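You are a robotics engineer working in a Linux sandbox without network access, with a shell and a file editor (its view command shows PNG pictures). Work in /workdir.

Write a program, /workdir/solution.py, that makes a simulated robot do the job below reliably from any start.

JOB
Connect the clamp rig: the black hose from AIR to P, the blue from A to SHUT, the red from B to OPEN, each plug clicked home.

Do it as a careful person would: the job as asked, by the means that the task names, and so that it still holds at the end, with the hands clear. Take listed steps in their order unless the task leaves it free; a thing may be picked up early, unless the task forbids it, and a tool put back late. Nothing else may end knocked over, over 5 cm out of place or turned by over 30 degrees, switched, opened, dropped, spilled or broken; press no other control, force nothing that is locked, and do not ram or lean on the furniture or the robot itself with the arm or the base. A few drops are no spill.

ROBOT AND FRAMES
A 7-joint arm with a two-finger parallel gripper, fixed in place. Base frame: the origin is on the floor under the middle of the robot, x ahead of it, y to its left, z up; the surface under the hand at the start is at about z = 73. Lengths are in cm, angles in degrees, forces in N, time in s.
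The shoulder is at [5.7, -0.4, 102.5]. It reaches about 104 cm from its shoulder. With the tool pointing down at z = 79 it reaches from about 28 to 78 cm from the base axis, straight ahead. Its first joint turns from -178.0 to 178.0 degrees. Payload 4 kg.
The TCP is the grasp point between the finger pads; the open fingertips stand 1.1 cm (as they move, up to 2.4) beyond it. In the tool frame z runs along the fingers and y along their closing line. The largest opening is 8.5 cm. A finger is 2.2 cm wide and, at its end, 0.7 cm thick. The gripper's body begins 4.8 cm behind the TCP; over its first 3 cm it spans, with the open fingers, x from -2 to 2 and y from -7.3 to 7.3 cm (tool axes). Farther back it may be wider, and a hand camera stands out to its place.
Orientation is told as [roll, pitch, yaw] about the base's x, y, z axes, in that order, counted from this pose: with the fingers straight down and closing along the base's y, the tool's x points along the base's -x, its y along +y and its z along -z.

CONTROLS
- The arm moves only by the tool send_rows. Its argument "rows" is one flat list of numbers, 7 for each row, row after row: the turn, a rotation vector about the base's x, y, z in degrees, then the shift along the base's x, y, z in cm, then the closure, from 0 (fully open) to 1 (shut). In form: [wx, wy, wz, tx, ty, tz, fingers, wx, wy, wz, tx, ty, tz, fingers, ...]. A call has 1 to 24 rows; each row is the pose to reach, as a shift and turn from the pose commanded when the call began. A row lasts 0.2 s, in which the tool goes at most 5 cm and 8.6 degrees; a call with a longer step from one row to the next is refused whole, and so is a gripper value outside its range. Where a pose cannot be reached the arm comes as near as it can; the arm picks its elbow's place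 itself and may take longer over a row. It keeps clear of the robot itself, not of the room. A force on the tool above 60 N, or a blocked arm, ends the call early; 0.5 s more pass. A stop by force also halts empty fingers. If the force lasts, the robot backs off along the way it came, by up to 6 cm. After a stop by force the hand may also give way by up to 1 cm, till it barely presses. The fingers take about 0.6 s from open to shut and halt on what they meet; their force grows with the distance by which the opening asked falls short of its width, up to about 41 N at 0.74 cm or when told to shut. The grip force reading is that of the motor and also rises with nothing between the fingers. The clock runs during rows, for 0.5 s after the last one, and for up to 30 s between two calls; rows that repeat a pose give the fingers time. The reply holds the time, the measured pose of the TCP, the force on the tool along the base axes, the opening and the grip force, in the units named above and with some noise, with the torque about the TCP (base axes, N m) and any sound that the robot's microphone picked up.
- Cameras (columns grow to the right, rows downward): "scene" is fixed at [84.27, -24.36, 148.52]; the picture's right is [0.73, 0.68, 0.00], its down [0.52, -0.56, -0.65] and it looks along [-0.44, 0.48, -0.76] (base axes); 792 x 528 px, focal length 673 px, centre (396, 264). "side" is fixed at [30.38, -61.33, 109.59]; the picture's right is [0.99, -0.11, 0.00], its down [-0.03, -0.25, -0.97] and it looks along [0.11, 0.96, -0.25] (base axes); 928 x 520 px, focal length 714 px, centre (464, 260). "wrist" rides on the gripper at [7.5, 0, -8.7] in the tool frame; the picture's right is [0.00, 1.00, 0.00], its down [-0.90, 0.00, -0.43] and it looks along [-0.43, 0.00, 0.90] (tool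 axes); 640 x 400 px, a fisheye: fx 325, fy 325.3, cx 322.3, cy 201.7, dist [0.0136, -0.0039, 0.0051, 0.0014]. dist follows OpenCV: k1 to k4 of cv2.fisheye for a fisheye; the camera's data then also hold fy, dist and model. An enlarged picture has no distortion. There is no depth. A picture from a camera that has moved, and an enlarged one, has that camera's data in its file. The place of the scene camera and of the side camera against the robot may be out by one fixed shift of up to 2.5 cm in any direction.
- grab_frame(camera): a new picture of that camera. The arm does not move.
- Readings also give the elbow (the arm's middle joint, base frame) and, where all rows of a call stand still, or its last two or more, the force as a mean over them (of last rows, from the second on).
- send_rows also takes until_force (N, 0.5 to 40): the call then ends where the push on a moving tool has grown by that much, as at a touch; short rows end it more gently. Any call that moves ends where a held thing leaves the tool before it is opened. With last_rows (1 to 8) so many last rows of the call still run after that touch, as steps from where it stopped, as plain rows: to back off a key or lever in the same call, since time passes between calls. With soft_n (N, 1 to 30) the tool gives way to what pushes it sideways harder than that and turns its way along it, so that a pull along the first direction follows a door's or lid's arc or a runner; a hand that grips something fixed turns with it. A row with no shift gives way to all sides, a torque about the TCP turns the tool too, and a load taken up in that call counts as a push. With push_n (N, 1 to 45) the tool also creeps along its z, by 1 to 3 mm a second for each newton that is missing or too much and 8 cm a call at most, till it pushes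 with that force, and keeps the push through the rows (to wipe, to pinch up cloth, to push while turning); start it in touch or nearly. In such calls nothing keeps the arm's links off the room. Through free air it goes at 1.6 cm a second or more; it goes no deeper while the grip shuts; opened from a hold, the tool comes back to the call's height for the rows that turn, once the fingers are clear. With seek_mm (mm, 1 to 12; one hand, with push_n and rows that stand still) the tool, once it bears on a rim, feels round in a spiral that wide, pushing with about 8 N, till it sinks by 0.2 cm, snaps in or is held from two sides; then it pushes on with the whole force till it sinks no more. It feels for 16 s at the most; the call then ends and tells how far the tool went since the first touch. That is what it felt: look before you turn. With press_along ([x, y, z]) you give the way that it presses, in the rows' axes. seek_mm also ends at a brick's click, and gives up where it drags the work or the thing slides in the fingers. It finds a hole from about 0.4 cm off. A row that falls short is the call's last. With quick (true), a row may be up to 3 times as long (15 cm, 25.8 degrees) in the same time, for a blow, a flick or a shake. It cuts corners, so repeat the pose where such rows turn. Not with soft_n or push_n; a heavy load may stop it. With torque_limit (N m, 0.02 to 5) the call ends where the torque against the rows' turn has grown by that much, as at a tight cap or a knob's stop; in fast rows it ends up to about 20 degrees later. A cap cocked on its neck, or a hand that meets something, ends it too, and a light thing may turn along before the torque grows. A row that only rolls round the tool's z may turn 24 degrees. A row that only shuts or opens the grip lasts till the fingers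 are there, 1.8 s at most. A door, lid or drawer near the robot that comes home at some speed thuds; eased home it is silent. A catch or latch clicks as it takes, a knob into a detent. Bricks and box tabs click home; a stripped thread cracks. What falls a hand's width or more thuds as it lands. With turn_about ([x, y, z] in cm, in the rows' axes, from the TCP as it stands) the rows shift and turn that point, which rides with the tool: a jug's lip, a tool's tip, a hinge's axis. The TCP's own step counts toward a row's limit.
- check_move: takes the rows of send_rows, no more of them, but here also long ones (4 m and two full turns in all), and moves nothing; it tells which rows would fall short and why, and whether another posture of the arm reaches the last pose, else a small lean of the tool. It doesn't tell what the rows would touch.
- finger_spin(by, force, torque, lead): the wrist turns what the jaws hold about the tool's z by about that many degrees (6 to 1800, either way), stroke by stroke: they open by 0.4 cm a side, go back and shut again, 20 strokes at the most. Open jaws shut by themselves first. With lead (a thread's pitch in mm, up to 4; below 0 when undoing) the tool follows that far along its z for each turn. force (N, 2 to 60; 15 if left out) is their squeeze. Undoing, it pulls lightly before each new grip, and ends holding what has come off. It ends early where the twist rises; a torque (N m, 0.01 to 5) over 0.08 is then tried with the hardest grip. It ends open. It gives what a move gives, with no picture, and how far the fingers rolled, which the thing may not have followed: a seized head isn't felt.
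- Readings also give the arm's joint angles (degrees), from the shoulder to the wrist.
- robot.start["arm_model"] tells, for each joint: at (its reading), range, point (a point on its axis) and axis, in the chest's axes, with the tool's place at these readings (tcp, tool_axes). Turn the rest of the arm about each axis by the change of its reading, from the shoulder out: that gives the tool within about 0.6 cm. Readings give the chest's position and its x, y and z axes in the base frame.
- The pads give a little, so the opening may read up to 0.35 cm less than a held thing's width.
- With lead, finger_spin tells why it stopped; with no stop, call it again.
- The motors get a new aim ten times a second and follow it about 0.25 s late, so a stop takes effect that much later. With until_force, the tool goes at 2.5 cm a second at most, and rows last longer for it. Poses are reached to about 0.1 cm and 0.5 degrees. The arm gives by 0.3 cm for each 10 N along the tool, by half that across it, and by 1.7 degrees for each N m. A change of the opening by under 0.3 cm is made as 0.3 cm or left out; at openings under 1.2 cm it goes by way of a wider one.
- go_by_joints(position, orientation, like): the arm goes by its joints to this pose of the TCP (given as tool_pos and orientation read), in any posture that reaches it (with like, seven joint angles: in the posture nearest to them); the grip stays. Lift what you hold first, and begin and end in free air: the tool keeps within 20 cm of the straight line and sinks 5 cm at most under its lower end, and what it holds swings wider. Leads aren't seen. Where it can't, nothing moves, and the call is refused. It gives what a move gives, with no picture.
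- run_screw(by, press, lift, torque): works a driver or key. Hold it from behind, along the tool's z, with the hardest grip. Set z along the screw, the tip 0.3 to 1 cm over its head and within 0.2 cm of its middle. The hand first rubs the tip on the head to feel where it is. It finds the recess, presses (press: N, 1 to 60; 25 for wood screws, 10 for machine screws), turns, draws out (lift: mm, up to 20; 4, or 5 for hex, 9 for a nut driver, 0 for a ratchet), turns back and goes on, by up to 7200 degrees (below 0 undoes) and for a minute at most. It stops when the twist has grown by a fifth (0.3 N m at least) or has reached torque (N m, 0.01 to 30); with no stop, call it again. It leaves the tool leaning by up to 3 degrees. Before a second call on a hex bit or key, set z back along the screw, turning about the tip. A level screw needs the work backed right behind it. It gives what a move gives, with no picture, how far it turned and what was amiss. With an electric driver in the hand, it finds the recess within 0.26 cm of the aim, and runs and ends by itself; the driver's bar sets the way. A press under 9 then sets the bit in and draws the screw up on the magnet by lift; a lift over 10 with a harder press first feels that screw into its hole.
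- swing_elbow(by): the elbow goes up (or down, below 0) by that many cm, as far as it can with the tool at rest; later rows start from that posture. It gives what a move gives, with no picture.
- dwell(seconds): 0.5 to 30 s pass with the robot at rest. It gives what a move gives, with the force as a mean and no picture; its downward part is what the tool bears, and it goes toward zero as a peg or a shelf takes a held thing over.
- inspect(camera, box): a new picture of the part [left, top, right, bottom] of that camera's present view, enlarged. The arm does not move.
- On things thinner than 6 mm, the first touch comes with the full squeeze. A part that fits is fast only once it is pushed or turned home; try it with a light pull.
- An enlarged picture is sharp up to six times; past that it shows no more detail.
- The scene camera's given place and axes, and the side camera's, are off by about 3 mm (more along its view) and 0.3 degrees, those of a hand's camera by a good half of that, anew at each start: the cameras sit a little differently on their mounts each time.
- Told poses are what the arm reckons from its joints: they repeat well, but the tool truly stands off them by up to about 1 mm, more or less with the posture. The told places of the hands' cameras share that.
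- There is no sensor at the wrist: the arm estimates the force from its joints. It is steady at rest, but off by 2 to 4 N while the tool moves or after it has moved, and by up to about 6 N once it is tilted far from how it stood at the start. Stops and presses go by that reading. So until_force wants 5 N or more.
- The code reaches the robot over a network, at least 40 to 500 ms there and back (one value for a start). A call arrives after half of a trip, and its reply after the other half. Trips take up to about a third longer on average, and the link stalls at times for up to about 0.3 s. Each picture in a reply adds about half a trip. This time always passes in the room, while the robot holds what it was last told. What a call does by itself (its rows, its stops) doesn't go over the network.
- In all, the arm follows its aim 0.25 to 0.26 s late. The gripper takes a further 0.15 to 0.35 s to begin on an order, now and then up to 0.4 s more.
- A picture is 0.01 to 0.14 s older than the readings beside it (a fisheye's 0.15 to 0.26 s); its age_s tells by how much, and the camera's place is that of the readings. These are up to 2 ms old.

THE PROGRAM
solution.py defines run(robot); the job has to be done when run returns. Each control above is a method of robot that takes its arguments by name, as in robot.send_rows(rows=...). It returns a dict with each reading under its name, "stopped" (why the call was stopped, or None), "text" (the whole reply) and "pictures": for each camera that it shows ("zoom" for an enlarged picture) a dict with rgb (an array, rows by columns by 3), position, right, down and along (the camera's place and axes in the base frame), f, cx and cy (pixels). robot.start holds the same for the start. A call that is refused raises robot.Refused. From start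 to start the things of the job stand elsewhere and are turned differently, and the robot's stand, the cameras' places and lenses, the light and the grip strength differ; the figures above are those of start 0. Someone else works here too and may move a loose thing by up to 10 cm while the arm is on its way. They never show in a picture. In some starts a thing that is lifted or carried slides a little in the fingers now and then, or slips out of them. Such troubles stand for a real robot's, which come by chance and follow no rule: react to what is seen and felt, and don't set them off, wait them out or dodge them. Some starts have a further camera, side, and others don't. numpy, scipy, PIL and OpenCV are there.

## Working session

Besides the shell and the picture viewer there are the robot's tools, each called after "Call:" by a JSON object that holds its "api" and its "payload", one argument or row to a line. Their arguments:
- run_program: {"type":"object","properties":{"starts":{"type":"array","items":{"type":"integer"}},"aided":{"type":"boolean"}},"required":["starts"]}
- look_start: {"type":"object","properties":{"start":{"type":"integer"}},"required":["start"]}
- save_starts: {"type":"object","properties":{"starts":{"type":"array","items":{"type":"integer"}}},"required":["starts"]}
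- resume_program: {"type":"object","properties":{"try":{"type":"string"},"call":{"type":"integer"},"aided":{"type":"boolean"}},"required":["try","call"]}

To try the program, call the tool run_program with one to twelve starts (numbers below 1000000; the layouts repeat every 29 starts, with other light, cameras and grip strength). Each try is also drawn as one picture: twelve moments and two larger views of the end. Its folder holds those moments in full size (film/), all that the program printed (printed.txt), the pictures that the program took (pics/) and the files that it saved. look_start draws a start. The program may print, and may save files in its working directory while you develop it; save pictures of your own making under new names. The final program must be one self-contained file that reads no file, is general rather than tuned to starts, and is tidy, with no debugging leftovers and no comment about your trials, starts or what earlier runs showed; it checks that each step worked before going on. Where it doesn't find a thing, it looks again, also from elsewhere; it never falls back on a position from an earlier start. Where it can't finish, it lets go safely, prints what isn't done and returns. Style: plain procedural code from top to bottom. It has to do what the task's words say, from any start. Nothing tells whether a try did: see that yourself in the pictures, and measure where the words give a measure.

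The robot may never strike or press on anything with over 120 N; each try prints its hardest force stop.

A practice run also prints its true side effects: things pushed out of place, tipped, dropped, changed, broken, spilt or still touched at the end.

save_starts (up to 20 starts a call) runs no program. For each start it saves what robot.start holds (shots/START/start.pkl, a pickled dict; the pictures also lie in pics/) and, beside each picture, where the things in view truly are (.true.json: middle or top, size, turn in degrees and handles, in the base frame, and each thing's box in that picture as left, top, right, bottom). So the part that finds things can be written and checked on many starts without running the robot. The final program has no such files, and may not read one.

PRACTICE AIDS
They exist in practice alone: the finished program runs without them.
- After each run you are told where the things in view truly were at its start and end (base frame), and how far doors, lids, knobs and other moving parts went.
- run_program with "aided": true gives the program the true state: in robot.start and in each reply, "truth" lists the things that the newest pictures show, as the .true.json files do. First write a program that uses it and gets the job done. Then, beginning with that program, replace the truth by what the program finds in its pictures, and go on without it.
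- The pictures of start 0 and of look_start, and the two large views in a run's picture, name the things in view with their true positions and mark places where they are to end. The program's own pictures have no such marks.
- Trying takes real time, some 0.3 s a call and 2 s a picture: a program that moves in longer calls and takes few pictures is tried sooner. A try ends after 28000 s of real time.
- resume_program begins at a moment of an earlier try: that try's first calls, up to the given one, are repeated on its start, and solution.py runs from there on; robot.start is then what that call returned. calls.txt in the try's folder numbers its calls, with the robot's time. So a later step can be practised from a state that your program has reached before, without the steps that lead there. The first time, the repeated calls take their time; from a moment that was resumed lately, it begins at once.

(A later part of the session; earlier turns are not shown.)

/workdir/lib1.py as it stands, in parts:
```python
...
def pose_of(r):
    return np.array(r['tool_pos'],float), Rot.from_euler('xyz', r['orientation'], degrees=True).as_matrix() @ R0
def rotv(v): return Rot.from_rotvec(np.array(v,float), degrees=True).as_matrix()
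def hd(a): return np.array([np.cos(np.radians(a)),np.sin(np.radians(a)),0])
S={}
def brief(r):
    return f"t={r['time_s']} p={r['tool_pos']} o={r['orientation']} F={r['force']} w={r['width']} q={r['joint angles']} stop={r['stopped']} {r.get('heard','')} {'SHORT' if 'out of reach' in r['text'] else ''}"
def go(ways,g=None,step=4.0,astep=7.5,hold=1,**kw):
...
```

View /workdir/tmp/a.png

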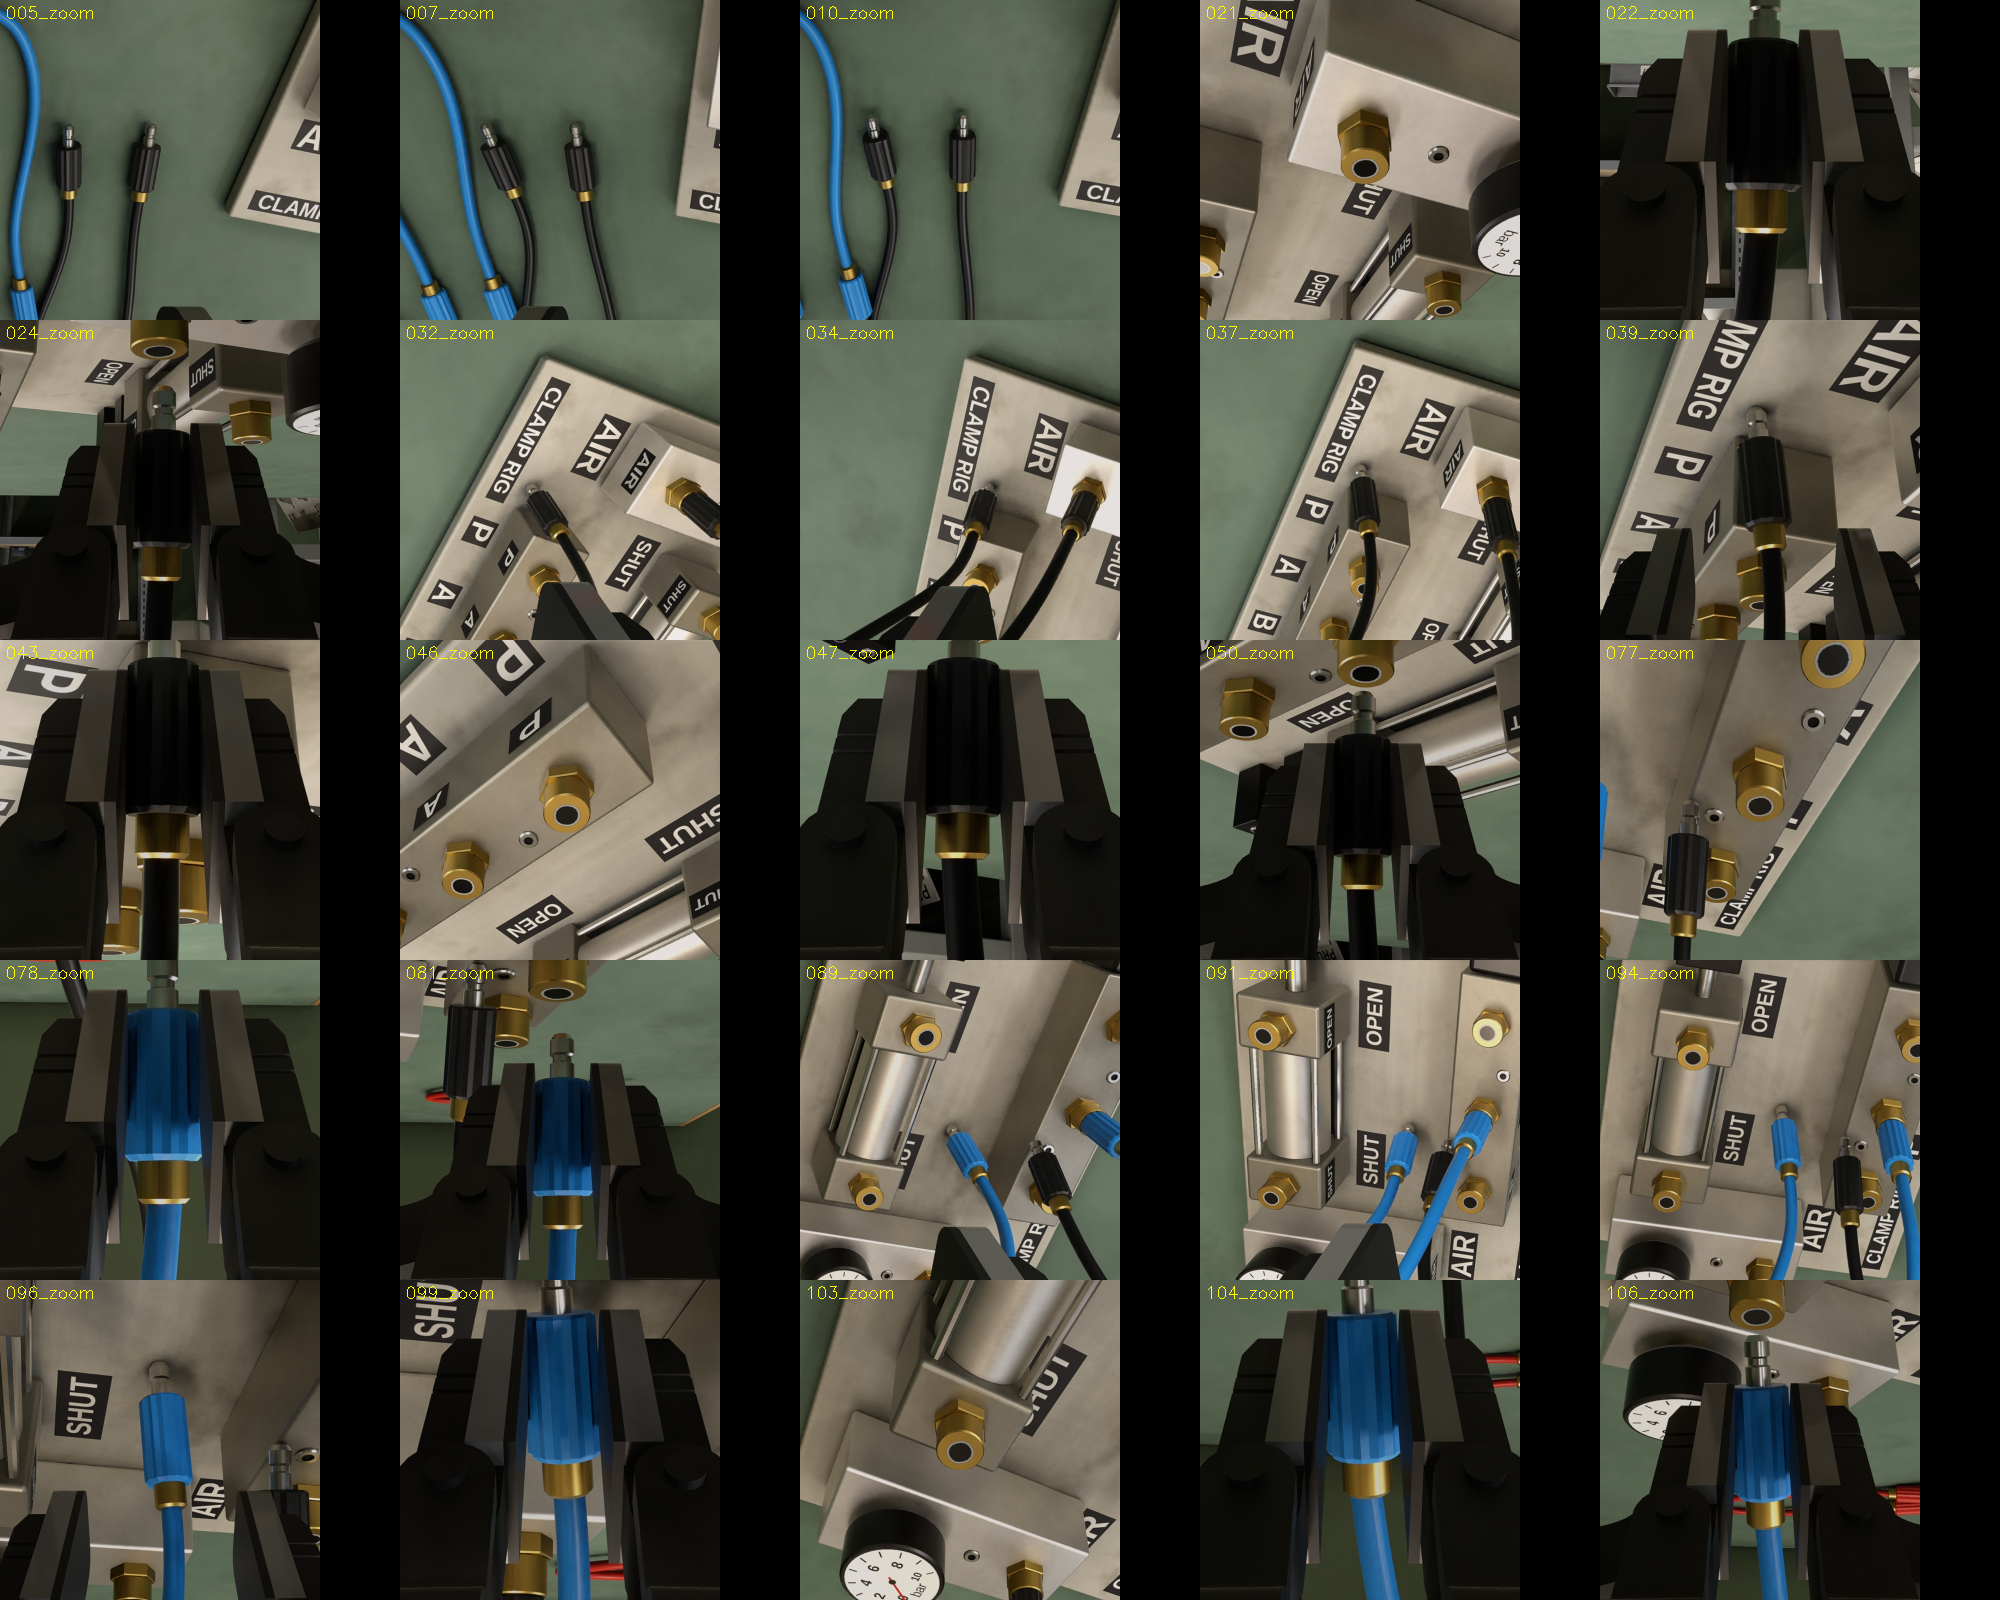

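```bash
cd /workdir; cat > body.py <<'EOF'
def run(robot):
    S.update(r=robot,last=robot.start,g=1.0)
    def tr(tag):
        r=robot.inspect(camera='wrist',box=[252,190,392,330])
        t=[t for t in r['truth'] if 'black plug' in t['name'] and t['centre'][2]>78][0]
        print('   ',tag,t['centre'],t.get('yaw'),t.get('tilt')); return t
    p0,R=pose_of(robot.start)
    tip=np.array([53.25,8.28,80.07])
    L=hd(94); v=hd(184)
    for ax,a in ((v,6),(v,-6),(L,6),(v,12),(v,-12),(L,12),(v,18),(v,-18)):
        Q=rotv(ax*a); p=tip+Q@(p0-tip)
        r=go([(p,Q@R)],hold=2); tr('before')
        rows=[x for i in range(1,17) for x in [0,0,0,0,0,-0.2*i,1]]
        r=S['last']=robot.send_rows(rows=rows,until_force=27); print(ax.round(1),a,'sank',round(p[2]-r['tool_pos'][2],2),brief(r)[:100],r.get('heard'),r['stopped']); tr('in')
        r=S['last']=robot.send_rows(rows=[x for i in range(1,9) for x in [0,0,0,0,0,0.4*i,1]])
        r=go([(p0,R)],hold=2); t=tr('after')
        if t['tilt']>4: break
EOF
cat lib1.py body.py > solution.py; sed -n 18,26p runs/009_start0/calls.txt
```

```text
18 33.8 s send_rows
19 33.8 s inspect
20 37.8 s send_rows
21 39.3 s send_rows
22 41.1 s send_rows
23 41.1 s grab_frame
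24 41.2 s grab_frame
25 43.4 s send_rows
26 43.5 s inspect
```

```bash
cd /workdir; ls -la; cat geo.py; cat lib1.py; cat body.py; cat mont.py; ls runs
```

```text
total 92
drwxr-xr-x  7 agent agent  4096 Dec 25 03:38 .
drwxr-xr-x 22 root  root   4096 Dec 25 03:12 ..
-rw-r--r--  1 agent agent   965 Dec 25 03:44 body.py
-rw-r--r--  1 agent agent  1574 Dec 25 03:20 geo.py
-rw-r--r--  1 agent agent  1347 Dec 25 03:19 lib0.py
-rw-r--r--  1 agent agent  2114 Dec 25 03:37 lib1.py
-rw-r--r--  1 agent agent  1015 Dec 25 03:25 mont.py
drwxr-xr-x  2 agent agent  4096 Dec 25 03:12 pics
drwxr-xr-x  9 agent agent  4096 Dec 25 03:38 runs
drwxr-xr-x 42 agent agent  4096 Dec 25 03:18 shots
-rw-r--r--  1 agent agent  3079 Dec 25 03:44 solution.py
drwxr-xr-x  3 agent agent  4096 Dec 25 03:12 start0
-rw-r--r--  1 agent agent 25994 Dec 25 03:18 summary.txt
-rw-r--r--  1 agent agent  1874 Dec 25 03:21 t1.py
-rw-r--r--  1 agent agent  1048 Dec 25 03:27 t2.py
-rw-r--r--  1 agent agent   983 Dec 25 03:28 t3.py
drwxr-xr-x  2 agent agent  4096 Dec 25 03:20 tmp
import numpy as np, cv2, json, pickle
def load(path):
    c=json.load(open(path.replace('.png','.json')))
    c={k:(np.array(v) if isinstance(v,list) else v) for k,v in c.items()}
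    c['rgb']=cv2.imread(path)[:,:,::-1].copy()
    return c
def axes(c):
    A=np.array([c['right'],c['down'],c['along']],float)
    u,_,v=np.linalg.svd(A); return u@v
def project(c,P):
    q=(np.asarray(P,float)-c['position'])@axes(c).T
    if c.get('model')=='fisheye':
        r=np.hypot(q[...,0],q[...,1])+1e-9; th=np.arctan2(r,q[...,2]); k=c['dist']
        d=th*(1+k[0]*th**2+k[1]*th**4+k[2]*th**6+k[3]*th**8)
        return np.stack([c['cx']+c['f']*d*q[...,0]/r,c['cy']+c['fy']*d*q[...,1]/r],-1)
    return np.stack([c['cx']+c['f']*q[...,0]/q[...,2],c['cy']+c['f']*q[...,1]/q[...,2]],-1)
def ray(c,uv):
    uv=np.asarray(uv,float)
    x=(uv[...,0]-c['cx'])/c['f']; y=(uv[...,1]-c['cy'])/c.get('fy',c['f'])
    if c.get('model')=='fisheye':
        d=np.hypot(x,y)+1e-9; th=d.copy(); k=c['dist']
        for _ in range(8): th=d/(1+k[0]*th**2+k[1]*th**4+k[2]*th**6+k[3]*th**8)
        q=np.stack([np.sin(th)*x/d,np.sin(th)*y/d,np.cos(th)],-1)
    else:
        q=np.stack([x,y,np.ones_like(x)],-1); q/=np.linalg.norm(q,axis=-1,keepdims=True)
    return q@axes(c)
def onz(c,uv,z):
    d=ray(c,uv); return c['position']+d*((z-c['position'][2])/d[...,2])[...,None]
def tri(obs):
    A=np.zeros((3,3));b=np.zeros(3)
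    for c,uv in obs:
        d=ray(c,uv);M=np.eye(3)-np.outer(d,d);A+=M;b+=M@c['position']
    P=np.linalg.solve(A,b)
    return P,[np.round(project(c,P)-uv,1) for c,uv in obs]
import numpy as np, cv2, pickle
from scipy.spatial.transform import Rotation as Rot
R0 = np.diag([-1.0, 1.0, -1.0]); UP=np.array([0,0,1.0])
def pose_of(r):
    return np.array(r['tool_pos'],float), Rot.from_euler('xyz', r['orientation'], degrees=True).as_matrix() @ R0
def rotv(v): return Rot.from_rotvec(np.array(v,float), degrees=True).as_matrix()
def hd(a): return np.array([np.cos(np.radians(a)),np.sin(np.radians(a)),0])
S={}
def brief(r):
    return f"t={r['time_s']} p={r['tool_pos']} o={r['orientation']} F={r['force']} w={r['width']} q={r['joint angles']} stop={r['stopped']} {r.get('heard','')} {'SHORT' if 'out of reach' in r['text'] else ''}"
def go(ways,g=None,step=4.0,astep=7.5,hold=1,**kw):
    robot=S['r']; S['g']=S['g'] if g is None else g
    p,R=pose_of(S['last']); path=[(p,R)]
    for q,Q in ways:
        w=Rot.from_matrix(Q@R.T).as_rotvec(degrees=True)
        n=max(1,int(np.ceil(max(np.linalg.norm(q-p)/step,np.linalg.norm(w)/astep))))
        path+=[(p+(q-p)*i/n,rotv(w*i/n)@R) for i in range(1,n+1)]
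        p,R=q,Q
    path+=[path[-1]]*hold
    for k in range(0,len(path)-1,20):
        p,R=path[k]
        rows=[float(x) for q,Q in path[k+1:k+21] for x in [*Rot.from_matrix(Q@R.T).as_rotvec(degrees=True),*(q-p),S['g']]]
        r=S['last']=robot.send_rows(rows=rows,**kw)
        if r['stopped'] or 'out of reach' in r['text']: print('!!',r['text']); break
    return r
def twist(R):
    z=R[:,2]; ax=np.cross(z,-UP); n=np.linalg.norm(ax)
    V=(Rot.from_rotvec(ax/n*np.arctan2(n,-z[2])).as_matrix() if n>1e-6 else np.eye(3))@R
    return np.degrees(np.arctan2(V[1,1],V[0,1]))-90
def flat(y): return rotv([0,0,y])@R0
def unwrap(p,R):
    az=np.degrees(np.arctan2(p[1],p[0]-6)); return az-((az-twist(R))%360)
def via(p1,R1,z):
    p0,Q0=pose_of(S['last']); a=unwrap(p0,Q0); b=unwrap(p1,R1)
    A=np.array([p0[0],p0[1],z]);B=np.array([p1[0],p1[1],z]); n=int(abs(b-a)/60)+1
    return [(A+(B-A)*i/n,flat(a+(b-a)*i/n)) for i in range(n+1)]+[(B,R1)]
def frame(d,u,al):
    a=np.radians(al); z=np.cos(a)*d-np.sin(a)*u; x=np.sin(a)*d+np.cos(a)*u
    return np.stack([x,np.cross(z,x),z],1)
def run(robot):
    S.update(r=robot,last=robot.start,g=1.0)
    def tr(tag):
        r=robot.inspect(camera='wrist',box=[252,190,392,330])
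        t=[t for t in r['truth'] if 'black plug' in t['name'] and t['centre'][2]>78][0]
        print('   ',tag,t['centre'],t.get('yaw'),t.get('tilt')); return t
    p0,R=pose_of(robot.start)
    tip=np.array([53.25,8.28,80.07])
    L=hd(94); v=hd(184)
    for ax,a in ((v,6),(v,-6),(L,6),(v,12),(v,-12),(L,12),(v,18),(v,-18)):
        Q=rotv(ax*a); p=tip+Q@(p0-tip)
        r=go([(p,Q@R)],hold=2); tr('before')
        rows=[x for i in range(1,17) for x in [0,0,0,0,0,-0.2*i,1]]
        r=S['last']=robot.send_rows(rows=rows,until_force=27); print(ax.round(1),a,'sank',round(p[2]-r['tool_pos'][2],2),brief(r)[:100],r.get('heard'),r['stopped']); tr('in')
        r=S['last']=robot.send_rows(rows=[x for i in range(1,9) for x in [0,0,0,0,0,0.4*i,1]])
        r=go([(p0,R)],hold=2); t=tr('after')
        if t['tilt']>4: break
import sys,cv2,numpy as np,glob
def mont(files,out,cols=3,W=640,H=None):
    ims=[]
    for f in files:
        im=cv2.imread(f) if isinstance(f,str) else f
        s=W/im.shape[1]
        if H: s=min(s,H/im.shape[0])
        im=cv2.resize(im,(int(im.shape[1]*s),int(im.shape[0]*s)),interpolation=cv2.INTER_AREA)
        im=np.pad(im,((0,0),(0,W-im.shape[1]),(0,0)))
        if isinstance(f,str): cv2.putText(im,f.split('/')[-1][:-4],(5,18),0,0.55,(0,255,255),1)
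        ims.append(im)
    rows=[]
    for i in range(0,len(ims),cols):
        r=ims[i:i+cols];h=max(x.shape[0] for x in r)
        r=[np.pad(x,((0,h-x.shape[0]),(0,0),(0,0))) for x in r]+[np.zeros((h,W,3),np.uint8)]*(cols-len(r))
        rows.append(np.hstack(r))
    cv2.imwrite(out,np.vstack(rows))
if __name__=='__main__':
    run=glob.glob(f'runs/{sys.argv[1]}*')[0]; cols=int(sys.argv[2]); W=int(sys.argv[3])
    fs=[]
    for n in sys.argv[4:]: fs+=sorted(glob.glob(f'{run}/pics/{int(n):03d}_*.png'))
    mont(fs,'tmp/a.png',cols,W,int(W*0.8))
003_start0
004_start0
005_start0
006_start0
007_start0
008_start0
009_start0
```

Call:
{"api": "resume_program", "payload": {
  "try": "009_start0",
  "call": 19,
  "aided": true
}}

```text
start 0: the program ran to its end; ended at 77 s after 35 calls; force stops 0; side effects: cr black hose b is still touched; picture: runs/010_start0/film.png
truly, at the start (base frame, cm): black hose middle [39.2, 22.1, 73.5]; black plug middle [49.9, 23.2, 73.9], turned -83.0 degrees; black plug middle [49.4, 18.9, 73.7], turned -95.0 degrees; blue hose middle [50.7, 28.1, 73.5]; blue plug middle [40.3, 25.8, 73.9], turned 102.0 degrees; blue plug middle [40.2, 29.9, 73.7], turned 92.0 degrees; red hose middle [48.0, 38.9, 73.5]; red plug middle [38.8, 33.4, 73.9], turned 122.0 degrees; red plug middle [37.4, 37.5, 73.7], turned 110.0 degrees; clamp rig middle [51.2, -1.5, 76.6], turned -106.0 degrees
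truly, at the end (base frame, cm): black hose middle [48.0, 4.3, 88.8]; black plug middle [47.7, 6.4, 76.3], turned -21.0 degrees; black plug middle [53.3, 8.4, 82.9], turned -30.0 degrees; blue hose middle [50.7, 28.1, 73.5]; blue plug middle [40.3, 25.8, 73.9], turned 102.0 degrees; blue plug middle [40.2, 29.9, 73.7], turned 92.0 degrees; red hose middle [48.0, 38.9, 73.5]; red plug middle [38.8, 33.4, 73.9], turned 122.0 degrees; red plug middle [37.4, 37.5, 73.7], turned 110.0 degrees; clamp rig middle [51.2, -1.5, 76.6], turned -106.0 degrees
    before [53.3, 8.5, 82.3] -29.0 5
[-1.  -0.1  0. ] 6 sank 1.96 t=38.8 p=[53.13, 10.49, 81.33] o=[0.4, -52.0, -86.8] F=[-2.2, 0.3, 23.2] w=1.36 q=[43.5, 59.9, 11.7, None None
    in [53.2, 8.4, 80.4] -30.0 4
    after [53.3, 8.3, 82.5] -29.0 2
    before [53.2, 8.1, 82.4] -30.0 8
[-1.  -0.1  0. ] -6 sank 1.9 t=47.3 p=[53.18, 9.96, 81.81] o=[0.3, -39.9, -86.5] F=[-6.9, 1.7, 24.8] w=1.36 q=[37.5, 52.0, 8.1, 8 None None
    in [53.3, 8.1, 80.6] -30.0 6
    after [53.3, 8.3, 82.5] -30.0 1
    before [53.4, 8.3, 82.4] -30.0 6
[-0.1  1.   0. ] 6 sank 1.79 t=55.8 p=[53.45, 10.31, 81.71] o=[-8.6, -45.2, -80.5] F=[1.7, -0.9, 0.7] w=1.36 q=[37.7, 57.7, 7.6,  None stopped in row 16: the force on the tool changed by as much as was asked; the commanded pose now lies on the row's line, as far along as the tool got
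    in [53.4, 8.3, 80.7] -31.0 7
    after [53.3, 8.4, 82.6] -29.0 1
    before [53.2, 8.9, 82.4] -29.0 13
[-1.  -0.1  0. ] 12 sank 1.9 t=64.6 p=[53.1, 10.86, 81.13] o=[0.6, -57.4, -86.6] F=[2.8, -0.9, -3.7] w=1.36 q=[45.3, 63.5, 11.8,  None stopped in row 16: the force on the tool changed by as much as was asked; the commanded pose now lies on the row's line, as far along as the tool got
    in [53.2, 8.8, 80.7] -30.0 15
    after [53.2, 8.3, 82.6] -30.0 1
    before [53.4, 7.8, 82.6] -29.0 13
[-1.  -0.1  0. ] -12 sank 1.8 t=73.6 p=[53.19, 9.32, 82.06] o=[0.5, -33.7, -86.3] F=[-0.3, -3.3, 1.2] w=1.36 q=[32.8, 47.9, 4.9, 8 None stopped in row 16: the force on the tool changed by as much as was asked; the commanded pose now lies on the row's line, as far along as the tool got
    in [53.3, 7.6, 80.9] -28.0 19
    after [53.3, 8.4, 82.9] -30.0 8
```

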